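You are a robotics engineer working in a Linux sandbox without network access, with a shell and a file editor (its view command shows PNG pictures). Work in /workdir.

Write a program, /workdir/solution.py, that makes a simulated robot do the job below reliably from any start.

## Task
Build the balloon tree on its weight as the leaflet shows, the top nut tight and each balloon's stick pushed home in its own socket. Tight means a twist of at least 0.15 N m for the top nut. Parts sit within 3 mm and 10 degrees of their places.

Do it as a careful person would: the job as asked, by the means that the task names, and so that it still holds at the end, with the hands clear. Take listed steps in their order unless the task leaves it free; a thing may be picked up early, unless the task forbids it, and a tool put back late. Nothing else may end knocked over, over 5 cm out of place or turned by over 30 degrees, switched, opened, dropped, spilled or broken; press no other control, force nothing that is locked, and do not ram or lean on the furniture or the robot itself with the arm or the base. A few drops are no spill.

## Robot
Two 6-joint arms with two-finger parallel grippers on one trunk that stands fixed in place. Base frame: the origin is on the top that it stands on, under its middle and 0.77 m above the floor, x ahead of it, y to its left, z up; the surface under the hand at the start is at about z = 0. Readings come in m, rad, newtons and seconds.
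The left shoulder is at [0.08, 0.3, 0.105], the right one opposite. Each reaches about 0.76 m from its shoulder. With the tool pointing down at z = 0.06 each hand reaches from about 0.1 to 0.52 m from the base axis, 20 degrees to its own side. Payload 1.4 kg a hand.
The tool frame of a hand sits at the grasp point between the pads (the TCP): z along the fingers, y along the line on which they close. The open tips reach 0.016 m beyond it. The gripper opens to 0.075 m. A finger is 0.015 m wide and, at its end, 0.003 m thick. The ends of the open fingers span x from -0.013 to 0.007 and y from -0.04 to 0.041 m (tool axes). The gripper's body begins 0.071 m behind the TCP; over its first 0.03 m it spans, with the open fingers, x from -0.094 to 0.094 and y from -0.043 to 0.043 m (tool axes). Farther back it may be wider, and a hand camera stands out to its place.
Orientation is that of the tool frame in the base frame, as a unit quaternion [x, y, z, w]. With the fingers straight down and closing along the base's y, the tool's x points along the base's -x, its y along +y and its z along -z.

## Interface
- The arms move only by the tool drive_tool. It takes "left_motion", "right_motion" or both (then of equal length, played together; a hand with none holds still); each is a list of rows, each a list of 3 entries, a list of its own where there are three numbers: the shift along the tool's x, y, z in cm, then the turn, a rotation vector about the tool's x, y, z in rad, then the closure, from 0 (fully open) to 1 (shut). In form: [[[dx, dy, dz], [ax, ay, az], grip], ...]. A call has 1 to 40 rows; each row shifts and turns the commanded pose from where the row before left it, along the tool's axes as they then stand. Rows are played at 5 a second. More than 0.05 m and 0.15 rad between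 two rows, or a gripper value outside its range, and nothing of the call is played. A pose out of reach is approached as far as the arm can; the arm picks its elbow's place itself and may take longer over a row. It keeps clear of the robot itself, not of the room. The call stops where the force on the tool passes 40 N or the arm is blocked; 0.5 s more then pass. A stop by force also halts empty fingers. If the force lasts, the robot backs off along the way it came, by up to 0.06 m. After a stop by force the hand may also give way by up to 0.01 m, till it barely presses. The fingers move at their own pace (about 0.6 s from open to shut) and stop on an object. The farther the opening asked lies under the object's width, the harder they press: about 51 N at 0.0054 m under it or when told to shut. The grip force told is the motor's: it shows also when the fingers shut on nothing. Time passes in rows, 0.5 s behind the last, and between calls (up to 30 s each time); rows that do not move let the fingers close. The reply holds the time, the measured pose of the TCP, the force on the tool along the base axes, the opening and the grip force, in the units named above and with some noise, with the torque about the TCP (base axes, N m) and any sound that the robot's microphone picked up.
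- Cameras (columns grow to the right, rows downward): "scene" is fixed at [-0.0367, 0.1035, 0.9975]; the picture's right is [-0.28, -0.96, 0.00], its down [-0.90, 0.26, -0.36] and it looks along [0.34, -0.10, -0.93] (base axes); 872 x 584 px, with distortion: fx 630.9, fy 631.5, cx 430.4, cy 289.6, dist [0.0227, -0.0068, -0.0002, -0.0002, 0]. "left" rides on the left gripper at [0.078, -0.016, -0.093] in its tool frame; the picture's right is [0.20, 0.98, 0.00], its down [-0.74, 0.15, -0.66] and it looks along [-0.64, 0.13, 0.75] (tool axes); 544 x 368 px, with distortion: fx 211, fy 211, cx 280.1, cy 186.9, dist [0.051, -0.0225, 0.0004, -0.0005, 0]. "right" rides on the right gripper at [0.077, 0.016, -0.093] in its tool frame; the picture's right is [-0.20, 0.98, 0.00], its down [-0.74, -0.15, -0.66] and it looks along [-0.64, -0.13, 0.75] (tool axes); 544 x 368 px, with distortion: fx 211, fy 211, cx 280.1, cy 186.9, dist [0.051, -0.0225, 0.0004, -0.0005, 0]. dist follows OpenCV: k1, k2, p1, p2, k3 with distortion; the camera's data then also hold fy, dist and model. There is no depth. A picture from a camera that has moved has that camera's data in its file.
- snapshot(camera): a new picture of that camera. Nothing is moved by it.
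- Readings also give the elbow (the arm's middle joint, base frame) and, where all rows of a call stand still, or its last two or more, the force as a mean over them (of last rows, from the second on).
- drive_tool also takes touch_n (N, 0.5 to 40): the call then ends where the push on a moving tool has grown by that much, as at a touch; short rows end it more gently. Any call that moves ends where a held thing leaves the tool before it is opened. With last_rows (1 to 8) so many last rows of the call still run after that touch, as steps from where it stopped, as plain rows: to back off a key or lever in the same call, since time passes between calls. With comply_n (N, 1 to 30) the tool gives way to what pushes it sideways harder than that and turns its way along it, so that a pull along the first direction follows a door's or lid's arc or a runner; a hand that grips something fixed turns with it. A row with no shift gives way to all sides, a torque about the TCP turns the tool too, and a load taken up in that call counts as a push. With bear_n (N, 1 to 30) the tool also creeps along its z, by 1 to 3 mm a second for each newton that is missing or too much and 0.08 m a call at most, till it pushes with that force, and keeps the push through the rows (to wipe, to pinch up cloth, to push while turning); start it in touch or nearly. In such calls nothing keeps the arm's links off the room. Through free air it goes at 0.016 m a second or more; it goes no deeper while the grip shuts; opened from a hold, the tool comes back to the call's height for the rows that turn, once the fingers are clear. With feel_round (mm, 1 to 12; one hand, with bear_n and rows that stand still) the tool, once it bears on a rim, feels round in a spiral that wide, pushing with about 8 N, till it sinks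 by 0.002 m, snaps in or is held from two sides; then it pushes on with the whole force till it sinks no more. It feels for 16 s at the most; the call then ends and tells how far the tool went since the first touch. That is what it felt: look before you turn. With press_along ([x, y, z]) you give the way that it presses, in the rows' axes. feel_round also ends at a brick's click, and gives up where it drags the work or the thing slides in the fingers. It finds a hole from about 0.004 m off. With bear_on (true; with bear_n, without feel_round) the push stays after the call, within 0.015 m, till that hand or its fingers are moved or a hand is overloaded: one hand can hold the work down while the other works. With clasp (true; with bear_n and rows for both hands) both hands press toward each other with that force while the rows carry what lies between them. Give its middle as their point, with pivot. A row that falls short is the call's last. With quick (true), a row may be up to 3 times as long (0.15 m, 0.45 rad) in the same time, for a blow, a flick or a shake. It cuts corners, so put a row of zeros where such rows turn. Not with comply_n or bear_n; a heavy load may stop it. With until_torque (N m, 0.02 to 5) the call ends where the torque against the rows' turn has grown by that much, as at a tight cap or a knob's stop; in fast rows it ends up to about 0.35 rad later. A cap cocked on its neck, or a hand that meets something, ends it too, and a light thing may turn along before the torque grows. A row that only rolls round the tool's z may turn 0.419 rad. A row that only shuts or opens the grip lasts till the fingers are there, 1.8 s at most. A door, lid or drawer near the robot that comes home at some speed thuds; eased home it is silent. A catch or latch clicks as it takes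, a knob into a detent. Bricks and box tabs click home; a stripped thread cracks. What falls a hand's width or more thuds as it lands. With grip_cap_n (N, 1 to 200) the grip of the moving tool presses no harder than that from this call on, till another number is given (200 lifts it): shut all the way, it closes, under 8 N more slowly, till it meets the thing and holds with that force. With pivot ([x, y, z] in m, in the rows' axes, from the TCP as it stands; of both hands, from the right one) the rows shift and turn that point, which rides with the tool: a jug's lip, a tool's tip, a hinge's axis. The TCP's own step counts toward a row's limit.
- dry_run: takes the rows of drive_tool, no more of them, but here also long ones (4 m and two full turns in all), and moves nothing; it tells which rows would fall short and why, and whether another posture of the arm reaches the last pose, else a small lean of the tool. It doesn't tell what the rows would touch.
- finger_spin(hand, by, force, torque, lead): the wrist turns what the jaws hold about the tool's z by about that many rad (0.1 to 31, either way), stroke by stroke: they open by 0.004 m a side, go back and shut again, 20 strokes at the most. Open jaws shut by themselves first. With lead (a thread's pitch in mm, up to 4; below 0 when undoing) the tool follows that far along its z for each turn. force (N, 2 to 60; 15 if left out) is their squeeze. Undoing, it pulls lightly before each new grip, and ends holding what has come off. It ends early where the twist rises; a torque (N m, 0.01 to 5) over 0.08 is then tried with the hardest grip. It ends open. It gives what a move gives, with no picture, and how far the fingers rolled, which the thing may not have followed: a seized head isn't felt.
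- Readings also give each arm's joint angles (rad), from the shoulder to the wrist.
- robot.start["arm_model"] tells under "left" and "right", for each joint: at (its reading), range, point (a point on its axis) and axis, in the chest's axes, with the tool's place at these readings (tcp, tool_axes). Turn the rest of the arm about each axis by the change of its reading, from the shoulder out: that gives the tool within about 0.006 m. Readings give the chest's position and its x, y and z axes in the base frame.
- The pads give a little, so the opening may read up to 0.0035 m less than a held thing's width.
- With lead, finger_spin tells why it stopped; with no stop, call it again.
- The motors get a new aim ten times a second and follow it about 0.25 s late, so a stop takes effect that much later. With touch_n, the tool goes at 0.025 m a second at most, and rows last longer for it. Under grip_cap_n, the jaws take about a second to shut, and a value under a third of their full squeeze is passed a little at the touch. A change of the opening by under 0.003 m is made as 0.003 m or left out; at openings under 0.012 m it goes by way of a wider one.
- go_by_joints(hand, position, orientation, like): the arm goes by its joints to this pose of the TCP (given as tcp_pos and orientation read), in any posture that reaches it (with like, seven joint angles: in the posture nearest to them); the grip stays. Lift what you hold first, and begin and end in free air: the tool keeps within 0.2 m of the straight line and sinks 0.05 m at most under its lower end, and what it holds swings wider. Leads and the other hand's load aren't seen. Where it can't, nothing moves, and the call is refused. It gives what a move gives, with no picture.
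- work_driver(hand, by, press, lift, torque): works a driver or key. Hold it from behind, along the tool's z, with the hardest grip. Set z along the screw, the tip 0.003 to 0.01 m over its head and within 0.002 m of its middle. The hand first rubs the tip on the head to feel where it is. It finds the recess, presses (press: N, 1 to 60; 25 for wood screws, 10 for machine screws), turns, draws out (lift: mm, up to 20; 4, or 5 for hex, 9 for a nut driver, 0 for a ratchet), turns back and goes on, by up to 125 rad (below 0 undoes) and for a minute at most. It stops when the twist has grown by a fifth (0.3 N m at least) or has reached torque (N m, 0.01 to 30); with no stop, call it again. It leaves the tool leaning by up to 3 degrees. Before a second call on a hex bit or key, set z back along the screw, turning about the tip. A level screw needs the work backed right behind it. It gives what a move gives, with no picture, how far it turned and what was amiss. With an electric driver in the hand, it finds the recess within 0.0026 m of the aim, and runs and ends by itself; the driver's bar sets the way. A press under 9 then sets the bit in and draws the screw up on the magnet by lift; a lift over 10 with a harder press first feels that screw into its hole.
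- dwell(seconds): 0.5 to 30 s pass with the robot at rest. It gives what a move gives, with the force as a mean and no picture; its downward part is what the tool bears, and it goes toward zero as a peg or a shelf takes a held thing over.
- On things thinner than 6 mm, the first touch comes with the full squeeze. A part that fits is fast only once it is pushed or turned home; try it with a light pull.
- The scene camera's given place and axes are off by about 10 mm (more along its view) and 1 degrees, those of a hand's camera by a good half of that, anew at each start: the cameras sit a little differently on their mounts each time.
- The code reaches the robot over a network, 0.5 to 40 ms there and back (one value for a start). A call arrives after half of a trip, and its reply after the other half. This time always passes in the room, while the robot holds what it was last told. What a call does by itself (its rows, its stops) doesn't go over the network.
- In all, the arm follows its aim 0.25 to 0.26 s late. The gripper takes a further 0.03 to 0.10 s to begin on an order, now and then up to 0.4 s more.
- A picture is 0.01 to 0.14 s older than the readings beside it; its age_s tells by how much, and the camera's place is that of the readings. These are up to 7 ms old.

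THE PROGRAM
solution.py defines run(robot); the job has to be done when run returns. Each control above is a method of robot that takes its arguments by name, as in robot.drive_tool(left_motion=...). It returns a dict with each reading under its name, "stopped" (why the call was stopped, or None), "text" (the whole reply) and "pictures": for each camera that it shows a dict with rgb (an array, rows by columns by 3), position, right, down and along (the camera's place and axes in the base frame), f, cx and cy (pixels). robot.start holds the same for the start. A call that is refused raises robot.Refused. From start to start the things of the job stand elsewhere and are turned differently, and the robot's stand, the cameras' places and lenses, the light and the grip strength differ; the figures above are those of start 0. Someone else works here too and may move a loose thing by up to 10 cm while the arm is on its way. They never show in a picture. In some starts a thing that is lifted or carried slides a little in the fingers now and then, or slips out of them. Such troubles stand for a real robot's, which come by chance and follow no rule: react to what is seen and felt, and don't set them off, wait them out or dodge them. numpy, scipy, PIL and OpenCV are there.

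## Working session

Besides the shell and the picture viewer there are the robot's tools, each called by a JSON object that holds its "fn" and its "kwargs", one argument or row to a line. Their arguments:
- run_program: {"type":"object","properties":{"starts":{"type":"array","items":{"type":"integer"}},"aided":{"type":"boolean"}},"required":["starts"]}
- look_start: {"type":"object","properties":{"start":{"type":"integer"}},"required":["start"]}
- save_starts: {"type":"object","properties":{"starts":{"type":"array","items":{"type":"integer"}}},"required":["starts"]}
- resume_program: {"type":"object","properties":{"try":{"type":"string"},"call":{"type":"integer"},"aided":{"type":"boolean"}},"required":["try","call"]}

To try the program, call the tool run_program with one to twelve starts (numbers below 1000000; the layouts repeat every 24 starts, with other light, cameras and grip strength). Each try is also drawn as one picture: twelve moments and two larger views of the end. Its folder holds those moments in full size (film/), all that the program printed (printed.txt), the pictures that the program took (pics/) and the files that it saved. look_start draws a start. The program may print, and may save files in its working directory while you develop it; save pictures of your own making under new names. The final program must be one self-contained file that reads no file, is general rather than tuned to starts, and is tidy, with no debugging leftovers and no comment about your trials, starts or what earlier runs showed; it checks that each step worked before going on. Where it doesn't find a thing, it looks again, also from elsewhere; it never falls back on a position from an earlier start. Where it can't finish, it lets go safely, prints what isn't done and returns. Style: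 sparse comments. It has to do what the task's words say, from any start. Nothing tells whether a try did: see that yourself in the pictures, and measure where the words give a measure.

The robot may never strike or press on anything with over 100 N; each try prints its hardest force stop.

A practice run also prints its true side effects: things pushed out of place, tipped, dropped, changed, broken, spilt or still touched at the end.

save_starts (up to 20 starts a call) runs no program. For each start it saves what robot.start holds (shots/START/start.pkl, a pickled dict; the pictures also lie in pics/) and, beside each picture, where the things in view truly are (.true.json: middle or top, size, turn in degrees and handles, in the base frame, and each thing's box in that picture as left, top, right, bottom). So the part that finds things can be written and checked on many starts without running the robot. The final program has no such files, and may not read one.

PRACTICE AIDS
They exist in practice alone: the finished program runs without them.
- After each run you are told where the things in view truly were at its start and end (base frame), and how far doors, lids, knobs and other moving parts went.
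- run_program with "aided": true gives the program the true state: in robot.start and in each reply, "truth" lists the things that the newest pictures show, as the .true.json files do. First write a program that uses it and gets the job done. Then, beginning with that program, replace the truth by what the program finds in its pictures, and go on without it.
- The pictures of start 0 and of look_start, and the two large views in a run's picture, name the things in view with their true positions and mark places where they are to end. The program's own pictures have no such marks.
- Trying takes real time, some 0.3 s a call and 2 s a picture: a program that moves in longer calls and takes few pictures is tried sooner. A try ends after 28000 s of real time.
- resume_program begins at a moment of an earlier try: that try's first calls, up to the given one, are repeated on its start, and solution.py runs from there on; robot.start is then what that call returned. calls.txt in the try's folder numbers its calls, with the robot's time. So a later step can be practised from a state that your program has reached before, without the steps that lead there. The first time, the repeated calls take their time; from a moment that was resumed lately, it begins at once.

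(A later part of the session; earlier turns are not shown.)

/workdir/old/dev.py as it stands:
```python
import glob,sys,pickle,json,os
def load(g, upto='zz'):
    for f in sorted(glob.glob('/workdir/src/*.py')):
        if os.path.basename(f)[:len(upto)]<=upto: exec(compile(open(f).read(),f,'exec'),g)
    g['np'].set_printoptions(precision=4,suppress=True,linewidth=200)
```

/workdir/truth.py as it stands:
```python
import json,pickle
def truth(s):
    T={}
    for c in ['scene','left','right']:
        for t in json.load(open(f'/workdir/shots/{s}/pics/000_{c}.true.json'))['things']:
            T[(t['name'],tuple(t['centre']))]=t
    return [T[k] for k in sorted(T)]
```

```bash
cd /workdir && cat src/f_find.py src/g_room.py
```

```text
# ---------------------------------------------------------------- finding things

RNG = np.random.default_rng(0)
BODY_PAINT = {'purple': 'purple', 'teal': 'teal', 'pink': 'pink', 'star': 'gold', 'bow': 'red', 'nut': 'rose',
              'hub4': 'white', 'hub2': 'white', 'sleeve': 'gold'}
NEEDED = {'purple': 2, 'teal': 2, 'pink': 2, 'star': 1, 'bow': 1, 'nut': 1, 'hub4': 1, 'hub2': 1, 'sleeve': 2}
RESTING = {'sleeve': (0, 90), 'nut': (0, 90), 'bow': (0, 39, 129, 180), 'hub2': (0, 90, 180), 'hub4': (0, 180)}
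SUNK = {'bow': 0, **dict.fromkeys(BALLOONS, 0.018)}
LOOSE, SEATED = np.repeat([0.006, 0.24], 3), np.array([0.006, 0.006, 0.001, 0.03, 0.03, 0.24])
EVIDENCE = np.concatenate([PAINT_TABLE + 0.4 * np.clip(1 - PAINT_TABLE - GROUND, 0, 1), [1 - GROUND]])


def heart_of(kind):
    return np.array([0, 0, BELLY.get(kind, {'bow': 0.011, 'hub4': 0.011, 'hub2': 0.011}.get(kind, 0))])


def floor_height(P, supports):
    height = np.zeros(P.shape[:-1])
    for shape, T in supports:
        top = shape.solids[0][3].max(0)
        inside = (np.abs((P - T[:3, 3]) @ T[:3, :2]) < top[:2] - 0.002).all(-1)
        height = np.maximum(height, inside * top[2])
    return height


def colour_score(shape, Ts, shots, supports=None):
    """How well the colours in the shots agree with the shape standing at each of the poses."""
    P = apply(Ts, shape.probes[:, :3])
    N = shape.probes[:, 3:6] @ np.swapaxes(Ts[:, :3, :3], 1, 2)
    paint = shape.probes[:, 6].astype(int)
    total, count = 0, 0
    for shot in shots:
        codes = shot.look_up(P)
        facing = np.sum(N * (shot.C[:3, 3] - Ts[:, None, :3, 3]), -1) >= 0
        seen = (codes >= 0) * np.where(facing, 1, 0.5)
        total = total + EVIDENCE[np.where(facing, paint, -1), codes] * seen
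        count = count + seen
    score = ((total + 0.3) / (count + 1)).mean(1)
    if supports is not None:
        above = (P[..., 2] - floor_height(P, supports)).min(1)
        score -= np.minimum(10 * np.maximum(-above, 0), 0.3) + np.minimum(4 * np.maximum(above - 0.008, 0), 0.15)
    return score


def differ(kind, A, B, shift=0.008, turn=0.35):
    """Whether two poses of a thing are really different, given its symmetry."""
    D, fold = inv(A) @ B, SHAPES[kind].fold
    if kind == 'sleeve' and D[2, 2] < 0:
        D = D @ pose(rx(PI))
    spin = abs(wrap(heading(swing(D[:3, 2], EZ) @ D[:3, 0]), 2 * PI / fold)) if fold else 0
    return norm(apply(D, heart_of(kind)) - heart_of(kind)) > shift or max(angle(D[:3, 2], EZ), spin) > turn


def best_distinct(kind, Ts, score, n, **apart):
    chosen = []
    for i in np.argsort(-score)[:25 * n]:
        if len(chosen) < n and all(differ(kind, Ts[j], Ts[i], **apart) for j in chosen):
            chosen.append(i)
    return Ts[chosen], score[chosen]


def climb(kind, seeds, shots, steps, supports=None, chains=8, rounds=9):
    """Improve the best of the seed poses by random steps (shifts and turns along the base's axes)."""
    shape, heart = SHAPES[kind], heart_of(kind)
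    Ts, score = best_distinct(kind, seeds, colour_score(shape, seeds, shots, supports), chains, turn=0.5)
    for k in range(rounds):
        x = RNG.normal(size=(len(Ts) * 24, 6)) * steps * 0.8 ** k * (RNG.random((len(Ts) * 24, 6)) < 0.6)
        old = np.repeat(Ts, 24, 0)
        R = Rotation.from_rotvec(x[:, 3:]).as_matrix() @ old[:, :3, :3]
        trial = pose(R, old[:, :3, 3] + (old[:, :3, :3] - R) @ heart + x[:, :3])
        tried = colour_score(shape, trial, shots, supports).reshape(-1, 24)
        better = tried.max(1) > score
        Ts[better] = trial[np.arange(len(Ts)) * 24 + tried.argmax(1)][better]
        score = np.maximum(score, tried.max(1))
    return best_distinct(kind, Ts, score, chains)


def find_standing(kind, shots, xs, ys, yaws):
    """The pose of something that stands flat on the table."""
    grid = brick(xs, ys, yaws)
    seeds = pose(rz(grid[:, 2]), grid * [1, 1, 0])
    Ts, score = climb(kind, seeds, shots, [0.015, 0.015, 0, 0, 0, 0.15], chains=3, rounds=10)
    return Ts[0], score[0]


def doubt(kind, T, sigma):
    """Covariance of a pose in its own axes, from spreads along the base's axes about the thing's heart."""
    A = adjoint(pose(T[:3, :3].T, heart_of(kind)))
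    return A @ np.diag(np.square(sigma)) @ A.T


def settle(kind, T, shots, others, sigma):
    """Fit one pose to the edges; gives the pose and how well the edges agree."""
    shape, prior = SHAPES[kind], doubt(kind, T, sigma)
    x, rounds = np.zeros(6), 7
    for turn in range(rounds):
        if turn % 3 == 0:
            edges = [e for e in (Edges(shot, shape, T, shot.bodies + others) for shot in shots) if e.count > 5]
        H, b, A = np.zeros((6, 6)), np.zeros(6), adjoint(T)
        for e in edges:
            e.place(T)
            e.search(1.8 + 0.0045 * e.scale * max(0, 1 - turn / 5) ** 2)
            H6, b6 = e.equations(T, 4e-4)
            H, b = H + A.T @ H6 @ A, b + A.T @ b6
        dx = np.linalg.solve(np.eye(6) + prior @ H, prior) @ (b + H @ x) - x
        x, T = x + dx, T @ twist(dx)
    return T, agreement(edges)


def agreement(edges):
    return sum(e.agreement() * e.count for e in edges) / (sum(e.count for e in edges) + 20)


def clearest(shots, point, n):
    """The shots that show a place best, from different sides."""
    near = point + 0.012 * np.vstack([np.zeros(3), np.eye(3), -np.eye(3)])
    worth = {s: np.mean(s.look_up(near) >= 0) * s.f[0] / max(norm(s.C[:3, 3] - point), 0.1) for s in shots}
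    chosen = []
    while len(chosen) < n and worth and max(worth.values()) > 0:
        chosen.append(max(worth, key=worth.get))
        del worth[chosen[-1]]
        for s in worth:
            worth[s] *= min(1, 0.6 + angle(s.C[:3, 3] - point, chosen[-1].C[:3, 3] - point))
    return chosen


def attitudes(kind):
    yaws = np.arange(24) * PI / 12
    if kind in BALLOONS:
        lying = [rx(pitch) @ rz(roll) for pitch in (1.2, 1.55, 1.85) for roll in (-0.7, -0.3, 0, 0.3, 0.7)]
        return np.concatenate([rz(yaws[:12])] + [rz(yaws) @ R for R in lying])
    spins = np.arange(3) * 2 * PI / 3 / SHAPES[kind].fold if SHAPES[kind].fold else [0]
    return np.concatenate([rz(yaws) @ rx(tilt) @ rz(spin) for tilt in np.linspace(0, PI, 7) for spin in spins])


def at_rest(kind, point, supports):
    """The poses in which a part stays on the top under the point, or stands in a hole of it."""
    turns, floor, found = rz(np.arange(24) * PI / 12), floor_height(point, supports), []
    for tilt in RESTING.get(kind, ()):
        R = np.concatenate([turns @ rx(np.radians(tilt)) @ rz(spin) for spin in ((0, PI / 4) if kind == 'bow' else (0,))])
        p = point - R @ heart_of(kind)
        p[:, 2] = floor - (R @ SHAPES[kind].corners.T)[:, 2].min(1)
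        found += list(pose(R, p))
    if kind in SUNK and floor > 0:
        found += list(pose(turns[:12], [point[0], point[1], floor - SUNK[kind]]))
    return np.array(found)


def fit_at(kind, point, shots, others, supports, extra=()):
    """Poses that a thing of this kind might have near the point, best first: (worth, pose, spreads)."""
    views = clearest(shots, point, 6)
    if not views:
        return []
    R = attitudes(kind)
    seeds = np.concatenate([pose(R, point - R @ heart_of(kind)), np.reshape(extra, (-1, 4, 4))])
    step = 0.008 if kind in BALLOONS else 0.005
    tries = [(climb(kind, seeds, views, [step] * 3 + [0.25] * 3, supports), LOOSE, 0)]
    resting = at_rest(kind, point, supports)
    if len(resting):
        tries.append((climb(kind, resting, views, [step, step, 0, 0, 0, 0.25]), SEATED, 0.13))
    found = []
    for (Ts, score), sigma, bonus in tries:
        for T in Ts[score > max(score[0] - 0.1, 0.45)][:4]:
            T, agree = settle(kind, T, views[:5], others, sigma)
            colour = colour_score(SHAPES[kind], T[None], views, None if bonus else supports)[0]
            if agree > 0.17:
                found.append((agree + colour + bonus, T, sigma))
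    return sorted(found, key=lambda f: -f[0])


class Ballot:
    """Where in a region the shots agree on a colour."""

    def __init__(self, shots, low, high, cell=0.007):
        axes = [np.arange(a, b, cell) for a, b in zip(low, high)] + [np.array([0.012, 0.028, 0.045, 0.1])]
        self.P, self.shots, self.cell = np.stack(np.meshgrid(*axes, indexing='ij'), -1), shots, cell
        self.pixels = []
        for shot in shots:
            uv, _, inside = shot.project(self.P.reshape(-1, 3))
            self.pixels.append((np.flatnonzero(inside), (uv[inside] + 0.5).astype(np.int32) @ [1, shot.size[0]]))

    def peaks(self, kind, n):
        total, count = np.zeros((2, self.P.size // 3))
        for shot, (i, pixel) in zip(self.shots, self.pixels):
            codes = shot.codes.ravel()[pixel]
            total[i] += PAINT[BODY_PAINT[kind]][codes] * (codes >= 0)
            count[i] += codes >= 0
        blur = (0.012 if kind in BALLOONS else 0.005) / self.cell
        votes = ndimage.gaussian_filter((total / (count + 1)).reshape(self.P.shape[:3]), (blur, blur, 0))
        wide = int(9 * blur) + 7
        votes -= np.maximum(ndimage.grey_opening(votes, (wide, 1, 1)), ndimage.grey_opening(votes, (1, wide, 1)))
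        if kind not in BALLOONS:
            votes[..., -1] = 0
        out = []
        while len(out) < n and votes.max() > 0.15:
            out.append(self.P[np.unravel_index(votes.argmax(), votes.shape)])
            votes[norm((self.P - out[-1])[..., :2]) < (0.05 if kind in BALLOONS else 0.022)] = 0
        return out


def find_parts(wanted, shots, known, supports, low=(0.05, -0.58), high=(0.62, 0.75)):
    """Look for parts that aren't among the known bodies; gives (kind, worth, pose, spreads) for each."""
    ballot, known, found = Ballot(shots, low, high), list(known), []
    for shot in shots:
        shot.blank([body for body in known if not any(body[1] is T for _, T in supports)], afresh=True)
    for kind, n in wanted.items():
        options = []
        for point in ballot.peaks(kind, n + 8):
            options += fit_at(kind, point, shots, known, supports)[:1]
            sure = [T for worth, T, _ in options if worth > 1.25]
            if sum(all(differ(kind, A, B, 0.02, 9) for B in sure[:k]) for k, A in enumerate(sure)) >= n:
                break
        for worth, T, sigma in sorted(options, key=lambda f: -f[0]):
            heart = apply(T, heart_of(kind))[None]
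            free = all(shape.distance(apply(inv(B), heart))[0] > 0.005 for shape, B in known)
            if n and free and worth > 0.9:
                n -= 1
                found.append((kind, worth, T, sigma))
                known.append((SHAPES[kind], T))
                for shot in shots:
                    shot.blank(known[-1:])
    return found


def balance(shots, slabs):
    """Take each camera's colour cast out, going by the grey boards."""
    gains = {}
    for camera in {shot.camera for shot in shots}:
        greys = [BOARD_TINT[None] * 0.3]
        for shot in (s for s in shots if s.camera == camera):
            uv, _, inside = shot.project(np.vstack([apply(t.T, t.shape.probes[:36, :3]) for t in slabs]))
            rgb = shot.colours(uv[inside])
            greys.append(rgb[(PAINT['grey'][colour_code(rgb)] > 0.3) & (rgb[:, 1] > 0.17)])
        greys = np.vstack(greys)
        gains[camera] = np.float32(np.clip(BOARD_TINT / np.median(greys / greys[:, 1:2], 0), 0.87, 1.15) / 255)
    for shot in shots:
        shot.gain = gains[shot.camera]
    return gains


def hole_darkness(T, shots):
    P = apply(T, np.vstack([np.zeros(3), circle(0.007, 0, 8)]) + BOW_HOLE)
    dips = [0]
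    for shot in shots:
        uv, depth, inside = shot.project(P)
        if inside.all() and not shot.hidden(P[:1], shot.bodies)[0]:
            light = shot.colours(uv).sum(1) + 0.03
            dips.append(np.clip(1 - light[0] / np.median(light[1:]), 0, 1) * min(1, shot.f[0] / depth[0] / 1000))
    return sum(dips)


def read_table(world, shots):
    """Calibrate arms and cameras on the boards and the weight, and add these and the leaflet to the world."""
    for shot in shots:
        world.aim(shot)
        shot.blank([], afresh=True)
    square_on = -PI / 2 + np.linspace(-0.3, 0.3, 4)
    xs = np.arange(0.2, 0.45, 0.03)
    for kind, ys, yaws in (('block', np.arange(0.1, 0.42, 0.03), square_on), ('board', np.arange(-0.38, -0.05, 0.03), square_on),
                           ('weight', np.arange(-0.18, 0.19, 0.03), np.arange(8) * PI / 8)):
        world.add(kind, find_standing(kind, shots, xs, ys, yaws)[0], [0.012, 0.012, 0, 0, 0, 0.06])
    block, board, weight = world.things
    cov = world.cov
    for reach, rounds in ((36, 11), (14, 7), (6, 6)):
        world.cov = cov
        world.absorb(shots, world.things, 0.001, rounds, True, reach)
    if hole_darkness(weight.T @ pose(rz(PI)), shots) > hole_darkness(weight.T, shots):
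        weight.T = weight.T @ pose(rz(PI))
    gains = balance(shots, (block, board))
    for shot in shots:
        shot.blank([(weight.shape, weight.T)], afresh=True)
    T, _ = find_standing('leaflet', shots, np.arange(0.56, 0.76, 0.03), np.arange(-0.3, 0.2, 0.05), square_on)
    world.add('leaflet', T, [0.015, 0.008, 0, 0, 0, 0.04])
    return gains


# ---------------------------------------------------------------- keeping clear of things

def beads(a, b, n, radius):
    return np.c_[np.linspace(a, b, n), np.full(n, radius)]


def finger_beads():
    cuts = [(0.016, -0.005, 0.003), (0.011, -0.009, 0.003), (0.006, -0.013, 0.0037), (0, -0.018, 0.0045), (-0.006, -0.023, 0.006),
            (-0.013, -0.028, 0.008), (-0.021, -0.033, 0.0105), (-0.03, -0.04, 0.014), (-0.04, -0.047, 0.019), (-0.05, -0.058, 0.022)]
    out = []
    for z, back, thick in cuts:
        r = min(thick, 0.008) / 2
        out.append(beads([0.007 - r, r, min(z, 0.016 - r)], [back + 0.002, r, min(z, 0.016 - r)], 2 + int(-back / 0.014), r))
        if thick > 0.01:
            out.append([[0.007 - r, thick - r, z, r], [back / 2, thick * 0.7 - r, z, r]])
    return np.vstack(out)


FINGER_BEADS = finger_beads()
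HAND_BEADS = np.vstack([beads([x, -0.048, -0.076], [x, 0.048, -0.076], 5, 0.014) for x in (0.002, -0.025, -0.055, -0.082)]
                       + [beads([-0.044, 0, -0.105], [-0.044, 0, -0.166], 3, 0.036)])
CAMERA_BEADS = np.vstack([beads([0.01, 0.005, -0.125], [0.062, 0.014, -0.108], 4, 0.011), [[0.084, 0.017, -0.101, 0.019]]])
LINK_BEADS = {1: beads([0, 0, 0.07], [0, 0, 0.264], 5, 0.046),
              2: np.vstack([beads([-0.06, 0, 0.07], [-0.06, 0, 0.21], 4, 0.038), [[-0.055, 0, 0.01, 0.052]]]),
              3: np.vstack([[[0, 0, 0, 0.04]], beads([-0.06, 0, 0.025], [-0.06, 0, 0.074], 2, 0.038)])}
FIXTURES = [(limb(drum(0.055, 0, 0.055, 0.09, 8) + [0.03, 0, 0], drum(0.03, 0, 0.03, 0.7, 8) + [0.01, 0, 0]), np.eye(4)),
            (limb(brick((-0.1, 0.7), (-0.95, -0.63), (0, 0.4))), np.eye(4)),
            (limb(brick((0.72, 1), (-1, 1), (0, 1))), np.eye(4))] + [
            (limb(brick((0.02, 0.1), (y - 0.102, y + 0.102), (0, 0.02))), np.eye(4)) for y in (-0.3, 0.3)]


def shape_beads(shape):
    if not hasattr(shape, 'beads'):
        P = np.array(spread_out(np.vstack([shape.corners, shape.P]), 70))
        shape.beads = np.c_[P, np.zeros(len(P))]
    return shape.beads


def tool_beads(hand, gap, load=None):
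    """Spheres (x, y, z, radius) that fill the hand and its load, in the tool's frame."""
    finger = FINGER_BEADS + [0, gap / 2, 0, 0]
    parts = [finger, finger * [1, -1, 1, 1], HAND_BEADS, CAMERA_BEADS * [1, -1 if hand == 'left' else 1, 1, 1]]
    if load is not None:
        shape, T = load
        parts.append(np.c_[apply(T, shape_beads(shape)[:, :3]), shape_beads(shape)[:, 3]])
    return np.vstack(parts)


def arm_bodies(frames, gap):
    return [(FINGER, T) for T in finger_poses(frames[5], gap)] + [(PALM, frames[5])] + list(zip(LINKS, frames))


def clearance_of(P, radius, bodies, table=True):
    """The least distance from each set of spheres to the bodies and the table."""
    flat = P.reshape(-1, 3)
    d = np.minimum(flat[:, 2], FAR) if table else np.full(len(flat), FAR)
    low, high = flat.min(0), flat.max(0)
    for shape, T in bodies:
        corners = apply(T, shape.corners)
        a, b = corners.min(0) - FAR, corners.max(0) + FAR
        if (a < high).all() and (b > low).all():
            i = np.flatnonzero((flat[:, 1] > a[1]) & (flat[:, 1] < b[1]) & (flat[:, 0] > a[0]) & (flat[:, 0] < b[0]) & (flat[:, 2] < b[2]))
            d[i] = np.minimum(d[i], shape.distance((flat[i] - T[:3, 3]) @ T[:3, :3]))
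    return np.minimum((np.where(d < FAR - 1e-6, d, 1).reshape(P.shape[:-1]) - radius).min(-1), 0.06)


def posture_margin(hand, q):
    """How far (rad, roughly) a posture is from the joints' ends and from folding onto itself."""
    reach = 0.02 + UPPER * np.sin(q[..., 1]) + (ry(q[..., 1] + q[..., 2]) @ FOREARM)[..., 0] + WRIST * np.sin(q[..., 1:4].sum(-1))
    ends = np.minimum(q - Q_LOW, Q_HIGH - q).min(-1)
    return np.min([ends, 4 * (reach - 0.11), 2.6 - q[..., 2], q[..., 2] - 0.5, 1.35 - np.abs(q[..., 4] - PI / 2)], 0)


class Room:
    """The obstacles for one arm; joint angles here are the true ones, not the readings."""

    def __init__(self, hand, stand, bodies, gap, load=None):
        self.hand, self.stand, self.bodies = hand, stand, bodies + FIXTURES
        self.beads = tool_beads(hand, gap, load)

    def solve(self, T):
        q, slack = ik(self.hand, inv(self.stand) @ T)
        return q, np.minimum(posture_margin(self.hand, q), np.where(slack < 0, slack, 9))

    def tool(self, q):
        return self.stand @ fk(self.hand, q)

    def clearance(self, q):
        q = np.atleast_2d(q)
        if not len(q):
            return np.zeros(0)
        frames = [self.stand @ F for F in links(self.hand, q)]
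        hand = apply(frames[5], self.beads[:, :3])
        P = np.concatenate([hand] + [apply(frames[k], b[:, :3]) for k, b in LINK_BEADS.items()], 1)
        radius = np.concatenate([self.beads[:, 3]] + [b[:, 3] + 0.004 for b in LINK_BEADS.values()])
        own = clearance_of((hand - frames[1][:, None, :3, 3]) @ frames[1][:, :3, :3], self.beads[:, 3], [(LINKS[1], np.eye(4))], False)
        base = (norm(hand[..., :2] - frames[0][:, None, :2, 3]) - self.beads[:, 3]).min(1) - 0.06
        return np.min([clearance_of(P, radius, self.bodies), own - 0.01, base], 0)

    def passable(self, a, b, ends, margin):
        """Whether the straight way in joint space is free; near the ends of the trip it may be as tight as they are."""
        q = np.linspace(a, b, int(np.abs(b - a).max() / 0.04) + 2)
        need = np.full(len(q), margin)
        room = np.full(len(q), 0.06)
        for end, clear in ends:
            away = np.abs(q - end).max(1)
            need = np.minimum(need, clear - 0.002 + 0.04 * away)
            room = np.minimum(room, posture_margin(self.hand, end) - 0.02 + 0.3 * away)
        if (posture_margin(self.hand, q) < room).any():
            return False
        return all((self.clearance(q[k]) >= need[k]).all() for k in (slice(2, None, 5), slice(None)))

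    def route(self, start, goal, margin=0.02):
        """Waypoints from start to goal (two trees grown toward each other), or None."""
        ends = list(zip((start, goal), self.clearance([start, goal])))

        def free(a, b):
            return self.passable(a, b, ends, margin)

        if free(start, goal):
            return [start, goal]
        trees = [[[start]], [[goal]]]
        for k in range(260):
            mine, other = trees[k % 2], trees[1 - k % 2]
            if k < 24:
                root = mine[0][0]
                lift = shifted(self.tool(root), RNG.normal(size=3) * 0.025 + [0, 0, 0.05]) @ twist(RNG.normal(size=6) * [0, 0, 0.02, 0.1, 0.15, 0.1] - [0, 0, 0.02, 0, 0.1, 0])
                aim = self.solve(lift)[0]
            else:
                aim = start + RNG.random(6) * (goal - start) + RNG.normal(size=6) * [0.3, 0.3, 0.4, 0.4, 0.4, 0.5] - [0, 0.15, 0.15, 0, 0, 0]
            path = min(mine, key=lambda p: norm(p[-1] - aim))
            aim = path[-1] + (aim - path[-1]) * min(1, 0.7 / norm(aim - path[-1]))
            if posture_margin(self.hand, aim) < 0.06 or not free(path[-1], aim):
                continue
            mine.append(path + [aim])
            for back in sorted(other, key=lambda p: norm(p[-1] - aim))[:2]:
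                if free(aim, back[-1]):
                    way = (mine[-1] + back[::-1])[::-1 if k % 2 else 1]
                    short = [0]
                    while short[-1] < len(way) - 1:
                        short.append(next(j for j in range(len(way) - 1, short[-1], -1) if j == short[-1] + 1 or free(way[short[-1]], way[j])))
                    return [way[j] for j in short]
        return None
```

```bash
cd /workdir && cat src/h_arms.py src/i_plan.py dev.py exp1.py
```

```text
# ---------------------------------------------------------------- moving the arms

HOME = np.array([0, -0.12, 1.42, 1.26, PI / 2, 0])
PARK = np.array([-0.8, -0.37, 1.62, 1.26, PI / 2, 0])
LAG = np.array([0.007, 0.011, 0.017, 0.015, 0.016, 0.014])
JERK = np.array([0.004, 0.0025, 0.003, 0.0025, 0.0025, 0.003])
STIFFNESS = np.array([80, 80, 80, 10, 10, 10])
WIDE = 0.075
OTHER = {'left': 'right', 'right': 'left'}


class Setback(Exception):
    """A step didn't go as planned."""


def read_joints(hand, reading):
    """The joint angles, made finer by the reading of the tool's pose."""
    q = np.delete(reading[hand + '_joint angles'], 2)
    T = fk(hand, q)
    R = Rotation.from_quat(reading[hand + '_orientation']).as_matrix()
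    weight = np.repeat([7.0, 1.0], 3)
    J = jacobian(hand, q) * weight[:, None]
    miss = np.r_[reading[hand + '_tcp_pos'] - T[:3, 3], rlog(R @ T[:3, :3].T)] * weight
    return q + np.linalg.solve(J.T @ J + np.eye(6), J.T @ miss)


class Arm:
    """One arm's readings, and what it was last told."""

    def __init__(self, hand, reading):
        self.hand, self.grip, self.way = hand, 0.0, np.zeros(6)
        self.q = read_joints(hand, reading)
        self.note(reading)
        self.aim = self.q

    def note(self, reading):
        q = read_joints(self.hand, reading)
        self.way = np.clip(self.way + (q - self.q) / np.maximum(BACKLASH, 0.002), -1, 1)
        self.q, self.gap = q, reading[self.hand + '_finger_gap']
        self.force = np.array(reading.get(self.hand + '_mean force', reading[self.hand + '_ft_force']))

    def stance(self):
        return Stance(self.hand, self.q, self.way, self.gap)


def rows_between(hand, aims, grip):
    T = fk(hand, np.array(aims))
    return [[(100 * d[:3]).tolist(), d[3:].tolist(), float(grip)] for d in map(untwist, inv(T[:-1]) @ T[1:])]


def eased(hand, a, b, pace):
    """Joint aims from a to b, one a row, that start and end slowly."""
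    T = fk(hand, np.linspace(a, b, 13))
    D = np.array([untwist(step) for step in inv(T[:-1]) @ T[1:]])
    rows = 12 * max(norm(D[:, :3]).max() / 0.046, norm(D[:, 3:]).max() / 0.14, np.abs(b - a).max() / 12 / 0.16) / pace
    n = int(np.ceil(rows)) + 2
    speed = np.minimum(np.minimum(np.arange(n) + 1, n - np.arange(n)), 2.0)
    return list(a + np.cumsum(speed)[:, None] / speed.sum() * (b - a))


class Rig:
    """The robot, with the estimate of where it and the things truly are."""

    def __init__(self, robot):
        self.robot, self.world, self.gains = robot, World(robot.start), {}
        self.arms = {hand: Arm(hand, robot.start) for hand in HANDS}
        self.unknown = []

    def call(self, name, **arguments):
        reading = getattr(self.robot, name)(**arguments)
        for arm in self.arms.values():
            before = arm.q
            arm.note(reading)
            self.world.wander(arm.hand, norm(arm.q - before))
        return reading

    def stances(self):
        return {hand: arm.stance() for hand, arm in self.arms.items()}

    def posture(self, hand):
        return self.world.true_q(hand, self.arms[hand].stance())

    def tool(self, hand):
        return self.world.stand(hand) @ fk(hand, self.posture(hand))

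    def where(self, thing):
        if thing.parent is None:
            return thing.T
        return (self.where(thing.parent) if isinstance(thing.parent, Thing) else self.tool(thing.parent)) @ thing.T

    def held(self, hand):
        return next((thing for thing in self.world.things if thing.parent == hand), None)

    def bodies(self, but=()):
        """Shapes and poses of all things and both arms, except the ones named."""
        out = [(thing.shape, self.where(thing)) for thing in self.world.things if thing not in but and thing.parent not in but]
        for hand in HANDS:
            if hand not in but:
                out += arm_bodies(self.world.stand(hand) @ links(hand, self.posture(hand)), self.arms[hand].gap)
        return out + self.unknown

    def room(self, hand, but=(), gap=None, laden=True):
        load = self.held(hand) if laden else None
        return Room(hand, self.world.stand(hand), self.bodies((hand, *but)), self.arms[hand].gap if gap is None else gap,
                    load and (load.shape, load.T))

    def snap(self, camera):
        shot = Shot(camera, self.robot.snapshot(camera=camera)['pictures'][camera], self.stances())
        shot.gain = self.gains.get(camera, shot.gain)
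        self.world.aim(shot)
        shot.blank([], afresh=True)
        return shot

    def play(self, hand, aims, **options):
        """Send the joints these aims, one a row."""
        arm = self.arms[hand]
        for first in range(0, len(aims), 40):
            part = list(aims[first:first + 40])
            reading = self.call('drive_tool', **{hand + '_motion': rows_between(hand, [arm.aim] + part, arm.grip)}, **options)
            arm.aim = arm.q if reading['stopped'] else part[-1]
            if reading['stopped']:
                break
        return reading

    def follow(self, hand, path, **options):
        """Go through true joint angles, one a row, with each aim ahead by what friction holds the joint back."""
        arm, path = self.arms[hand], np.array(path)
        way, slack, aims = np.zeros(6), arm.way, []
        for q, step in zip(path, np.diff(path, axis=0, prepend=[self.posture(hand)])):
            way, slack = np.clip(way + step / 0.0015, -1, 1), np.clip(slack + step / 0.001, -1, 1)
            aims.append(q - Stance(hand, q, slack, 0).terms @ self.world.error[hand] + LAG * way)
        if np.abs(aims[0] - arm.aim).max() > 0.04:
            aims.insert(0, (aims[0] + arm.aim) / 2)
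        reading = self.play(hand, aims, **options)
        if not reading['stopped']:
            arm.way = np.where(np.ptp(path, axis=0) > 0.02, slack, arm.way)
        return reading

    def travel(self, hand, goal, but=(), pace=1.0):
        """Go to a posture by a free way; the other arm makes room if it has to."""
        for margin in (0.02, 0.012, 0.02, 0.008):
            room = self.room(hand, but)
            alone = self.room(hand, (OTHER[hand], *but)).clearance(goal)[0]
            route = room.clearance(goal)[0] > min(alone, 0.012) - 0.001 and room.route(self.posture(hand), goal, margin)
            if route:
                break
            if margin < 0.02 and not self.held(OTHER[hand]) and norm(self.arms[OTHER[hand]].q - PARK) > 0.2:
                self.travel(OTHER[hand], PARK)
        else:
            raise Setback('no free way for the %s arm' % hand)
        path = [q for a, b in zip(route, route[1:]) for q in eased(hand, a, b, pace) + [b]]
        if self.follow(hand, path)['stopped'] or np.abs(self.posture(hand) - goal).max() > 0.06:
            raise Setback('the %s arm was held up' % hand)

    def glide(self, hand, goal, step=0.008, **options):
        """Take the tool straight to a pose."""
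        start = self.tool(hand)
        change = untwist(inv(start) @ goal)
        n = int(max(norm(change[:3]) / step, norm(change[3:]) / (8 * step))) + 1
        path, margin = self.room(hand).solve(np.array([blend(start, goal, k / n) for k in range(1, n + 1)]))
        if margin.min() < -0.05:
            raise Setback('the %s arm cannot reach there' % hand)
        return self.follow(hand, path, **options)

    def servo(self, hand, goal, point=np.zeros(3), axis=EZ, within=0.0006, lever=0.02, tries=5):
        """Bring a point of the tool to where the goal has it. Joints move in jerks, so only those that help are moved."""
        arm = self.arms[hand]
        weigh = np.zeros((6, 6))
        weigh[:3, :3], weigh[3:, 3:] = np.eye(3) - 0.65 * np.outer(axis, axis), lever * np.eye(3)
        choices = np.array(np.unravel_index(np.arange(1, 64), [2] * 6)).T
        for attempt in range(tries + 1):
            T = self.tool(hand)
            miss = weigh @ np.r_[apply(goal, point) - apply(T, point), rlog(goal[:3, :3] @ T[:3, :3].T)]
            if norm(miss) < within or attempt == tries:
                return norm(miss)
            J = jacobian(hand, self.posture(hand))
            J[:3] += np.cross(J[3:].T, T[:3, :3] @ point).T
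            J = weigh @ J
            steps = [np.linalg.solve((J * used).T @ (J * used) + 1e-5 * np.eye(6), (J * used).T @ miss) for used in choices]
            step = min(steps, key=lambda s: norm(miss - J @ s) ** 2 + np.sum(
                (norm(J.T) * JERK * (s != 0) * np.where(s * arm.way < 0, 1.4, 1)) ** 2))
            way, lag = np.sign(step), arm.aim - arm.q
            ahead = np.where(way * lag > 0.5 * LAG, lag, 0.85 * LAG * way)
            self.play(hand, [arm.q + np.where(way, step + BACKLASH * (way - arm.way) + ahead, np.clip(lag, -0.6 * LAG, 0.6 * LAG))])

    def set_gap(self, hand, gap, **options):
        arm = self.arms[hand]
        arm.grip = float(np.clip(1 - gap / WIDE, 0, 1))
        self.play(hand, [arm.aim], **options)
        return arm.gap


# ---------------------------------------------------------------- choosing grasps

def symmetries(kind):
    n = SHAPES[kind].fold or 24
    turns = pose(rz(np.arange(n) * 2 * PI / n))
    return np.concatenate([turns, turns @ pose(rx(PI))]) if kind == 'sleeve' else turns


class Grasp:
    """G is the tool's pose in the thing's frame; the pads meet the thing at the origin of its frame 'spot'."""

    def __init__(self, name, spot, width, merit, G):
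        self.name, self.spot, self.width, self.merit, self.G = name, spot, width, merit, G
        self.opening = min(width + 0.016, WIDE)

    def turned(self, S):
        return Grasp(self.name, S @ self.spot, self.width, self.merit, S @ self.G)


def pinches(name, width, merit, heights, azimuths=(0,), depths=(0.002, 0.009), at=np.eye(4)):
    """Grasps across the z axis of a frame, from all sides."""
    return [Grasp(name, spot, width, merit - 12 * depth, spot @ pose(ry(PI + pitch)) @ pose(None, [0.002, 0, -depth]))
            for z in heights for azimuth in azimuths for spot in [at @ pose(rz(azimuth), [0, 0, z])]
            for pitch in np.arange(-15, 15) * PI / 15 for depth in depths]


def grasps(kind):
    shape = SHAPES[kind]
    if hasattr(shape, 'grasps'):
        return shape.grasps
    if kind in BALLOONS:
        found = pinches('body', 0.032, 0.3, [BELLY[kind] - 0.002], depths=(0.003,))
        found += pinches('stick', 0.006, 0, (0.032, 0.041), np.arange(8) * PI / 8, (0.005, 0.0115))
    elif kind in SOCKETS:
        found = pinches('socket', 0.0142, 0, [-0.0075], (0, PI), (0.004, 0.009), SOCKETS[kind][0])
        found += pinches('body', 0.028, 0.2, [0.01]) if kind == 'hub2' else []
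    elif kind == 'bow':
        found = pinches('dome', 0.039, 0, [0.008], np.arange(4) * PI / 8, (0.004, 0.01))
        found += pinches('peg', 0.006, -0.2, [-0.0075], np.arange(4) * PI / 8, (0.0105,))
    elif kind == 'weight':
        found = pinches('rod', 0.0098, 0, (0.07, 0.085, 0.1), np.arange(4) * PI / 2, (-0.003,))
    else:
        width, heights = (0.022, (-0.004, 0, 0.004)) if kind == 'sleeve' else (0.0254, (-0.009, 0, 0.009))
        found = pinches('body', width, 0, heights)
        for grasp in found:
            grasp.merit -= 12 * abs(grasp.spot[2, 3])
    fits = np.ones(len(found), bool)
    for closed, back, need in ((True, 0, -0.0015), (False, 0, 0.002), (False, 0.012, 0.002), (False, 0.03, 0.002)):
        B = np.array([tool_beads('left', g.width if closed else g.opening) for g in found])
        P = apply(np.array([g.G for g in found]) @ pose(None, [0, 0, -back]), B[..., :3])
        fits &= clearance_of(P, B[..., 3], [(shape, np.eye(4))], False) > need
    shape.grasps = [grasp for grasp, ok in zip(found, fits) if ok]
    return shape.grasps


def backed(T, distance):
    return T @ pose(None, [0, 0, -distance])


def ease_of(room, stages):
    """How comfortable runs of tool poses are; stages holds (poses, opening, clearance needed). Negative: not feasible."""
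    solved = [room.solve(Ts) for Ts, _, _ in stages]
    margin = np.min([m for _, m in solved], 0)
    steady = np.max([np.abs(q - solved[0][0]).max(-1) for q, _ in solved], 0) < 1.1
    ease = np.where((margin > 0.07) & steady, np.minimum(margin, 0.35), -1)
    for (q, _), (_, gap, need) in zip(solved, stages):
        i = np.flatnonzero(ease >= 0)
        room.beads = tool_beads(room.hand, gap)
        spare = room.clearance(q[i]) - need
        ease[i] = np.where(spare > 0, ease[i] + 30 * np.minimum(spare, 0.009) / len(stages), -1)
    return ease


def rated(candidates, rate):
    """(ease, grasp) for the feasible ones, best first; grasps of one width are rated together."""
    out = []
    for width in {grasp.width for grasp in candidates}:
        group = [grasp for grasp in candidates if grasp.width == width]
        out += [(ease + g.merit, g) for ease, g in zip(rate(np.array([g.G for g in group]), group[0]), group) if ease >= 0]
    return sorted(out, key=lambda option: -option[0])


APPROACH, LIFT = 0.045, 0.035


def taking_ease(room, T, G, grasp):
    tools = T @ G
    return ease_of(room, [(tools, grasp.opening, 0.0015), (backed(tools, APPROACH / 2), grasp.opening, 0.004),
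                          (backed(tools, APPROACH), grasp.opening, 0.006), (shifted(tools, LIFT * EZ), grasp.width, 0.003)])


class Place:
    """Where a part belongs in the weight's frame, and how far above that (along its z) it starts to go in."""

    def __init__(self, name, kind, T, depth, push):
        self.name, self.kind, self.T, self.depth, self.push = name, kind, T, depth, push


def raised(T, distance):
    return T @ pose(None, [0, 0, distance])


def putting_ease(room, place, T, G, grasp):
    tools, free = T @ G, grasp.width + 0.008
    ease = ease_of(room, [(tools, free, 0.002), (raised(T, place.depth / 2) @ G, grasp.width, 0.003),
                          (raised(T, place.depth + 0.012) @ G, grasp.width, 0.006), (backed(tools, 0.03), free, 0.003)])
    return ease


def leaflet_steps():
    """The places in the order of the leaflet; the weight's front is its -y side."""
    low, high, plug = DECK + SLEEVE, DECK + 2 * SLEEVE + HUB, 0.016

    def at(z):
        return pose(None, [0, 0, z])

    def balloon(name, kind, mouth):
        return Place(name, kind, raised(pose(swing(EZ, mouth[:3, 2]), mouth[:3, 3]), -plug), plug, 20)

    four, two = at(low) @ np.array(SOCKETS['hub4']), at(high) @ np.array(SOCKETS['hub2'])
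    return [Place('lower sleeve', 'sleeve', at(DECK + SLEEVE / 2), ROD_TOP - DECK, 0),
            Place('bow', 'bow', pose(None, BOW_HOLE), PEG, 15),
            Place('four-socket hub', 'hub4', at(low), ROD_TOP - low, 0),
            Place('upper sleeve', 'sleeve', at(low + HUB + SLEEVE / 2), ROD_TOP - low - HUB, 0),
            Place('two-socket hub', 'hub2', at(high), ROD_TOP - high, 0),
            Place('top nut', 'nut', at(high + HUB + NUT / 2), ROD_TOP - high - HUB, 0),
            balloon('star', 'star', at(high + HUB + NUT)),
            balloon('right purple heart', 'purple', two[0]), balloon('left purple heart', 'purple', two[1]),
            balloon('right teal balloon', 'teal', four[0]), balloon('left teal balloon', 'teal', four[1]),
            balloon('left pink heart', 'pink', four[2]), balloon('right pink heart', 'pink', four[3])]


PLACES = leaflet_steps()
import glob,sys,pickle,json,os,copyreg,importlib
def source():
    return ''.join(open(f).read() for f in sorted(glob.glob('/workdir/src/*.py')))
def build():
    s=source()
    if not os.path.exists('/workdir/sol.py') or open('/workdir/sol.py').read()!=s:
        tmp='/workdir/sol.%d.tmp'%os.getpid(); open(tmp,'w').write(s); os.replace(tmp,'/workdir/sol.py')
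build()
import sol
sol.np.set_printoptions(precision=4,suppress=True,linewidth=200)
NAMED={**sol.SHAPES,'FINGER':sol.FINGER,'PALM':sol.PALM,**{'L%d'%k:s for k,s in enumerate(sol.LINKS)}}
def named(k): return NAMED[k]
def _red(s):
    for k,v in NAMED.items():
        if v is s: return named,(k,)
    return object.__reduce_ex__(s,2)
copyreg.pickle(sol.Shape,_red)
def load(g,upto=None): g.update({k:v for k,v in vars(sol).items() if not k.startswith('__')})
STD=('tcp_pos','orientation','ft_force','wrist_torque','finger_gap','grip_force','joint angles','elbow','mean force','chest','joints allow')
def odd(text): return [l for l in text.split('\n') if l.strip() and not l.startswith('t:') and not any(k in l.split(':')[0] for k in STD)]
class Rec:
    """Wraps the robot and logs every call."""
    def __init__(s,robot,n=0): s.robot,s.start,s.Refused,s.log,s.n,s.truth=robot,robot.start,robot.Refused,[],n,robot.start.get('truth')
    def __getattr__(s,name):
        if name.startswith('__'): raise AttributeError(name)
        def call(**kw):
            s.n+=1
            r=getattr(s.robot,name)(**kw)
            s.log.append((name,kw,{k:v for k,v in r.items() if k!='pictures'})); s.truth=r.get('truth') or s.truth
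            if name not in('snapshot','dry_run') and (odd(r['text']) or r.get('stopped')): print('  #%d %s: %s | %s'%(s.n,name,r.get('stopped'),' / '.join(odd(r['text']))[:400]))
            return r
        return call
import dev,pickle; from sol import *
SURVEY=np.array([[1.29,-0.39,1.76,1.45,1.79,0.88],[0.39,-0.32,1.73,1.45,1.61,0.79],[0.6,-0.02,1.57,1.16,2.18,1.93],[0.32,-0.25,1.96,1.33,0.91,1.94],[-0.84,-0.1,1.82,1.28,0.76,1.89],[-0.74,-0.21,1.62,1.43,1.5,-1.79],[0.04,-0.53,1.87,1.32,1.49,-1.4],[0.65,-0.17,1.85,1.37,2.21,-1.9],[1.26,-0.53,2.15,1.32,2.35,-1.4]])
SURVEY=np.vstack([SURVEY[[3,4,1,2,0]],HOME,SURVEY[[6,7,8,5]]])
PARK=HOME+[-.8,-.25,.2,0,0,0]
def run(robot):
    r=dev.Rec(robot); arms={h:Arm(h,r.start) for h in HANDS}; w=World(r.start); log=[]; shots=[]
    n=int(__import__('os').getcwd().split('start')[-1])
    if n==0: print(r.dry_run(left_motion=[[[0,0,0],[0,0,0],0]])['text'][:600])
    def play(h,aims,tag=''):
        a=arms[h]; rows=rows_between(h,[a.aim]+list(aims),0)
        for i in range(0,len(rows),40): rep=r.drive_tool(**{h+'_motion':rows[i:i+40]})
        before=a.aim; a.aim=aims[-1]
        for x in arms.values(): x.note(rep)
        log.append(dict(h=h,tag=tag,qc=a.aim,q=a.q,rep=r.log[-1][2],before=before))
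    def snap(c):
        p=r.snapshot(camera=c)['pictures'][c]; shots.append((c,p,{h:arms[h].stance() for h in HANDS}))
    for c in r.start['pictures']: shots.append((c,r.start['pictures'][c],{h:arms[h].stance() for h in HANDS}))
    def goto(h,*qs):
        aims=[arms[h].aim]
        for q in qs: aims+=eased(h,aims[-1],q,1)
        play(h,aims[1:]+[qs[-1]],'go')
    for h in HANDS: goto(h,HOME,PARK)
    snap('scene')
    for h in HANDS:
        for k,q in enumerate(SURVEY):
            goto(h,q); snap(h)
        goto(h,PARK)
    n=int(__import__('os').getcwd().split('start')[-1])
    if n%6==0:
        for h,q in (('left',SURVEY[2]),('right',HOME+[.3,.2,.3,-.5,.3,.5])):
            goto(h,q); u=np.array([.5,.5,1.5,1.2,1.2,1])*.003
            for d in [1]*14+[0,0]+[-1]*22+[0]+[4,0,1,1,1,1,1]:
                play(h,[arms[h].aim+d*u],'stair')
            goto(h,PARK)
    pickle.dump(dict(start={k:v for k,v in r.start.items()},shots=shots,log=log),open('data.pkl','wb'))
```

```bash
cd /workdir && cat off.py t25.py t13.py mont.py; ls runs start0 start0/pics; ls runs/010_start0 | head -30
```

```text
import dev,pickle,json,sys,glob,os; from sol import *
from mont import mont
from truth import truth
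KIND={'balloon weight':'weight','balloon block':'block','hub board':'board','spacer sleeve':'sleeve','four-socket hub':'hub4','two-socket hub':'hub2','top nut':'nut','pegged bow':'bow','pink heart balloon':'pink','purple heart balloon':'purple','teal round balloon':'teal','gold star balloon':'star'}
def load(run,fine=True):
    D=pickle.load(open('/workdir/runs/%s/data.pkl'%run,'rb')); shots=[]
    reps=[D['start']]+[l['rep'] for l in D['log']]
    for k,(c,p,st) in enumerate(D['shots']):
        if fine and run<'011':
            for h in HANDS:
                rep=min(reps,key=lambda r:sum(norm(np.delete(r[x+'_joint angles'],2)-D['shots'][k][2][x].q) for x in HANDS if x==h))
                st={**st,h:Stance(h,read_joints(h,rep),st[h].way,st[h].gap)}
        s=Shot(c,p,st); s.n=k; shots.append(s)
    return D['start'],shots
def draw(shot,es,zoom=1,box=None,flip=True):
    im=shot.rgb[...,::-1].copy(); o=np.zeros(2)
    if box is not None:
        c,hw=box; o=np.array(c)-hw; im=cv2.warpAffine(im,np.array([[zoom,0,-o[0]*zoom],[0,zoom,-o[1]*zoom]],float),(int(2*hw*zoom),)*2,flags=cv2.INTER_CUBIC)
    elif zoom!=1: im=cv2.warpAffine(im,np.array([[zoom,0,0],[0,zoom,0]],float),tuple((shot.size*zoom).astype(int)),flags=cv2.INTER_CUBIC)
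    for e in es:
        ok=e.strength*np.exp(-.25*(e.r/e.sigma)**2)
        for u,g in zip(e.uv,ok):
            cv2.circle(im,tuple(((u-o)*zoom*16).astype(int)),12,(0,255,0) if g>.4 else (0,0,255),-1,cv2.LINE_AA,4)
    if flip and shot.camera!='scene': im=im[::-1,::-1].copy()
    cv2.putText(im,str(getattr(shot,'n','')),(2,12),0,.45,(0,255,255))
    return im
def zoomed(s,es,P,half,out=300):
    uv,d,_=s.project(np.array([P])); hw=half*s.f[0]/d[0]
    return draw(s,es,out/2/hw,(uv[0],hw))[:out-1,:out-1]
def edges_of(s,shape,T,others=()):
    e=Edges(s,shape,T,s.bodies+list(others))
    if e.count<3: return []
    e.place(T); e.search(np.full(e.count,1.5)); return [e]
def gauge(w,s):
    tr=[t for t in truth(s) if t['name'] in KIND]; A=np.array([t.T[:2,3] for t in w.things[:3]]); B=np.array([[t for t in tr if KIND[t['name']]==x.kind][0]['centre'][:2] for x in w.things[:3]])
    a,b=A-A.mean(0),B-B.mean(0); th=np.arctan2(np.sum(a[:,0]*b[:,1]-a[:,1]*b[:,0]),np.sum(a*b)); G=pose(None,np.r_[B.mean(0),0])@pose(rz(th))@pose(None,-np.r_[A.mean(0),0])
    return G,tr,'gauge %.1f° res %.1f wyaw %.0f |'%(np.degrees(th),1e3*norm(apply(G,np.c_[A,[0]*3])[:,:2]-B).max(),wrap(np.degrees(heading(w.things[2].T[:3,0])+th)-[t for t in tr if 'weight' in t['name']][0]['yaw'],360))
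def report(w,found,s):
    G,tr,out=gauge(w,s)
    for kind,worth,T,cov in found:
        c=apply(G@T,SHAPES[kind].middle); t=min([t for t in tr if KIND[t['name']]==kind],key=lambda t:norm(c-t['centre']))
        out+=' %s %.2f %.0fmm %d/%d'%(kind,worth,1e3*norm(c-t['centre']),np.degrees(angle(T[:3,2],EZ)),t['tilt'])
    return out+(' MISSING' if len(found)<13 else '')
def load_old(run):
    D=pickle.load(open('/workdir/runs/%s/data.pkl'%run,'rb')); shots=[]; start={'pictures':{}}
    for k,s in enumerate(D['shots']):
        st={}
        for h in HANDS:
            L=[l for l in D['log'] if l['h']==h and l['t']<=s['state']['t']]
            way=np.clip((L[-1]['q']-L[-2]['q'])/.005,-1,1) if len(L)>1 else np.zeros(6)
            st[h]=Stance(h,read_joints(h,s['state']),way,s['state'][h+'_finger_gap'])
            if s['cam']==h and h not in start['pictures']:
                start[h+'_orientation']=s['state'][h+'_orientation']; start[h+'_tcp_pos']=s['state'][h+'_tcp_pos']
        start['pictures'].setdefault(s['cam'],s['pic'])
        sh=Shot(s['cam'],s['pic'],st); sh.tag=s['tag']; sh.truth=s['truth']; sh.n=k; shots.append(sh)
    return start,shots
from off import *
start,shots=load('010_start2'); w=World(start)
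base=[(SHAPES['leaflet'],pose(rz(-PI/2),[.62,-.08,0])),(SHAPES['block'],pose(rz(-PI/2),[.31,.246,0])),(SHAPES['board'],pose(rz(-PI/2),[.305,-.218,0]))]
def desc(g):
    z=(inv(g.spot)@g.G)[:3,2]; return '%s%d'%(g.name[:2],np.degrees(np.arctan2(z[0],-z[2])))
for x,y,yaw in eval(sys.argv[1]):
    W=pose(rz(np.radians(yaw)),[x,y,0]); B=base+[(SHAPES['weight'],W)]; print(x,y,yaw)
    for p in PLACES:
        out=''
        for h in HANDS:
            room=Room(h,w.stand(h),B,.03); T=W@p.T
            R=rated([g.turned(S) for g in grasps(p.kind) for S in symmetries(p.kind)[:24]],lambda G,g:putting_ease(room,p,T,G,g))
            seen={}
            for e,g in R: seen.setdefault(g.name,[]).append((e,abs(int(desc(g)[2:]))))
            out+=' | '+h[0]+' '+' '.join('%s %.2f a%d-%d'%(n[:3],v[0][0],min(a for _,a in v),max(a for _,a in v)) for n,v in seen.items())
        print('  ',p.name[:12],out); B=B+[(SHAPES[p.kind],T)]
from off import *
for run in sys.argv[1:]:
    start,shots=load(run); w=World(start)
    t0=time.time(); read_table(w,shots); t1=time.time()
    known=[(t.shape,t.T) for t in w.things]
    found=find_parts(NEEDED,shots,known,known[:2]); print(run,'%.0f+%.0fs'%(t1-t0,time.time()-t1),w.things[3].T[:2,3].round(3),report(w,found,int(run.split('start')[1])))
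import sys, cv2, numpy as np
def mont(ims, cols, out=None):
    h=max(i.shape[0] for i in ims); w=max(i.shape[1] for i in ims)
    rows=(len(ims)+cols-1)//cols
    M=np.zeros((rows*h,cols*w,3),np.uint8)
    for k,i in enumerate(ims):
        M[k//cols*h:k//cols*h+i.shape[0],k%cols*w:k%cols*w+i.shape[1]]=i
    if out: cv2.imwrite(out,M)
    return M
runs:
003_start3
004_start0
005_start13
006_start13
006_start18
006_start6
007_start23
007_start5
007_start8
007_start9
008_start23
008_start5
008_start8
009_start2
009_start3
009_start4
010_start0
010_start1
010_start2
010_start3
010_start6
010_start7
011_start21

start0:
pics

start0/pics:
000_left.json
000_left.png
000_right.json
000_right.png
000_scene.json
000_scene.png
calls.txt
data.pkl
film
film.png
pics
printed.txt
solution.py
```

View /workdir/start0/pics/000_scene.png

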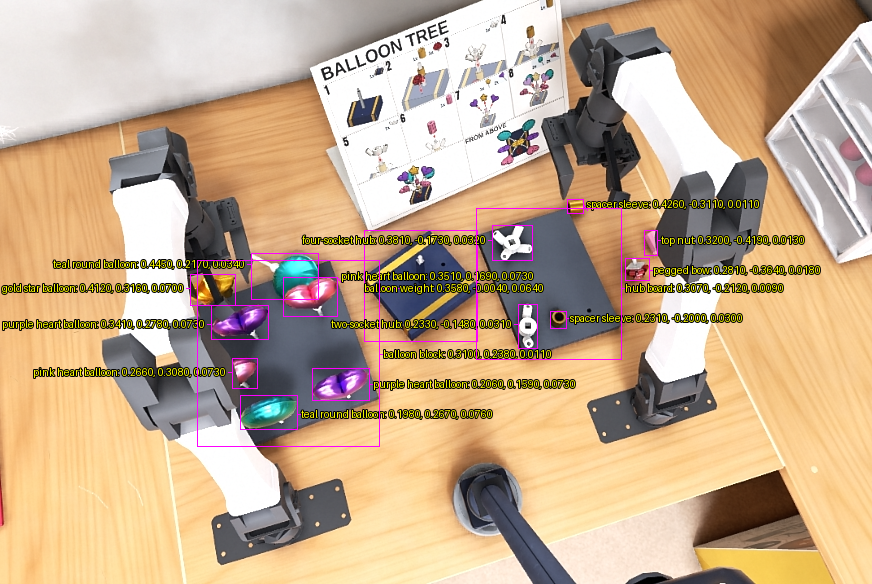

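```bash
cd /workdir && ls v | head -80; cat truth.py; cat runs/010_start0/printed.txt | head -40; ls shots/0 shots/0/pics
```

```text
a.png
b.png
c.png
import json,pickle
def truth(s):
    T={}
    for c in ['scene','left','right']:
        for t in json.load(open(f'/workdir/shots/{s}/pics/000_{c}.true.json'))['things']:
            T[(t['name'],tuple(t['centre']))]=t
    return [T[k] for k in sorted(T)]
every row is in reach
shots/0:
pics
start.pkl

shots/0/pics:
000_left.json
000_left.png
000_left.true.json
000_right.json
000_right.png
000_right.true.json
000_scene.json
000_scene.png
000_scene.true.json
```

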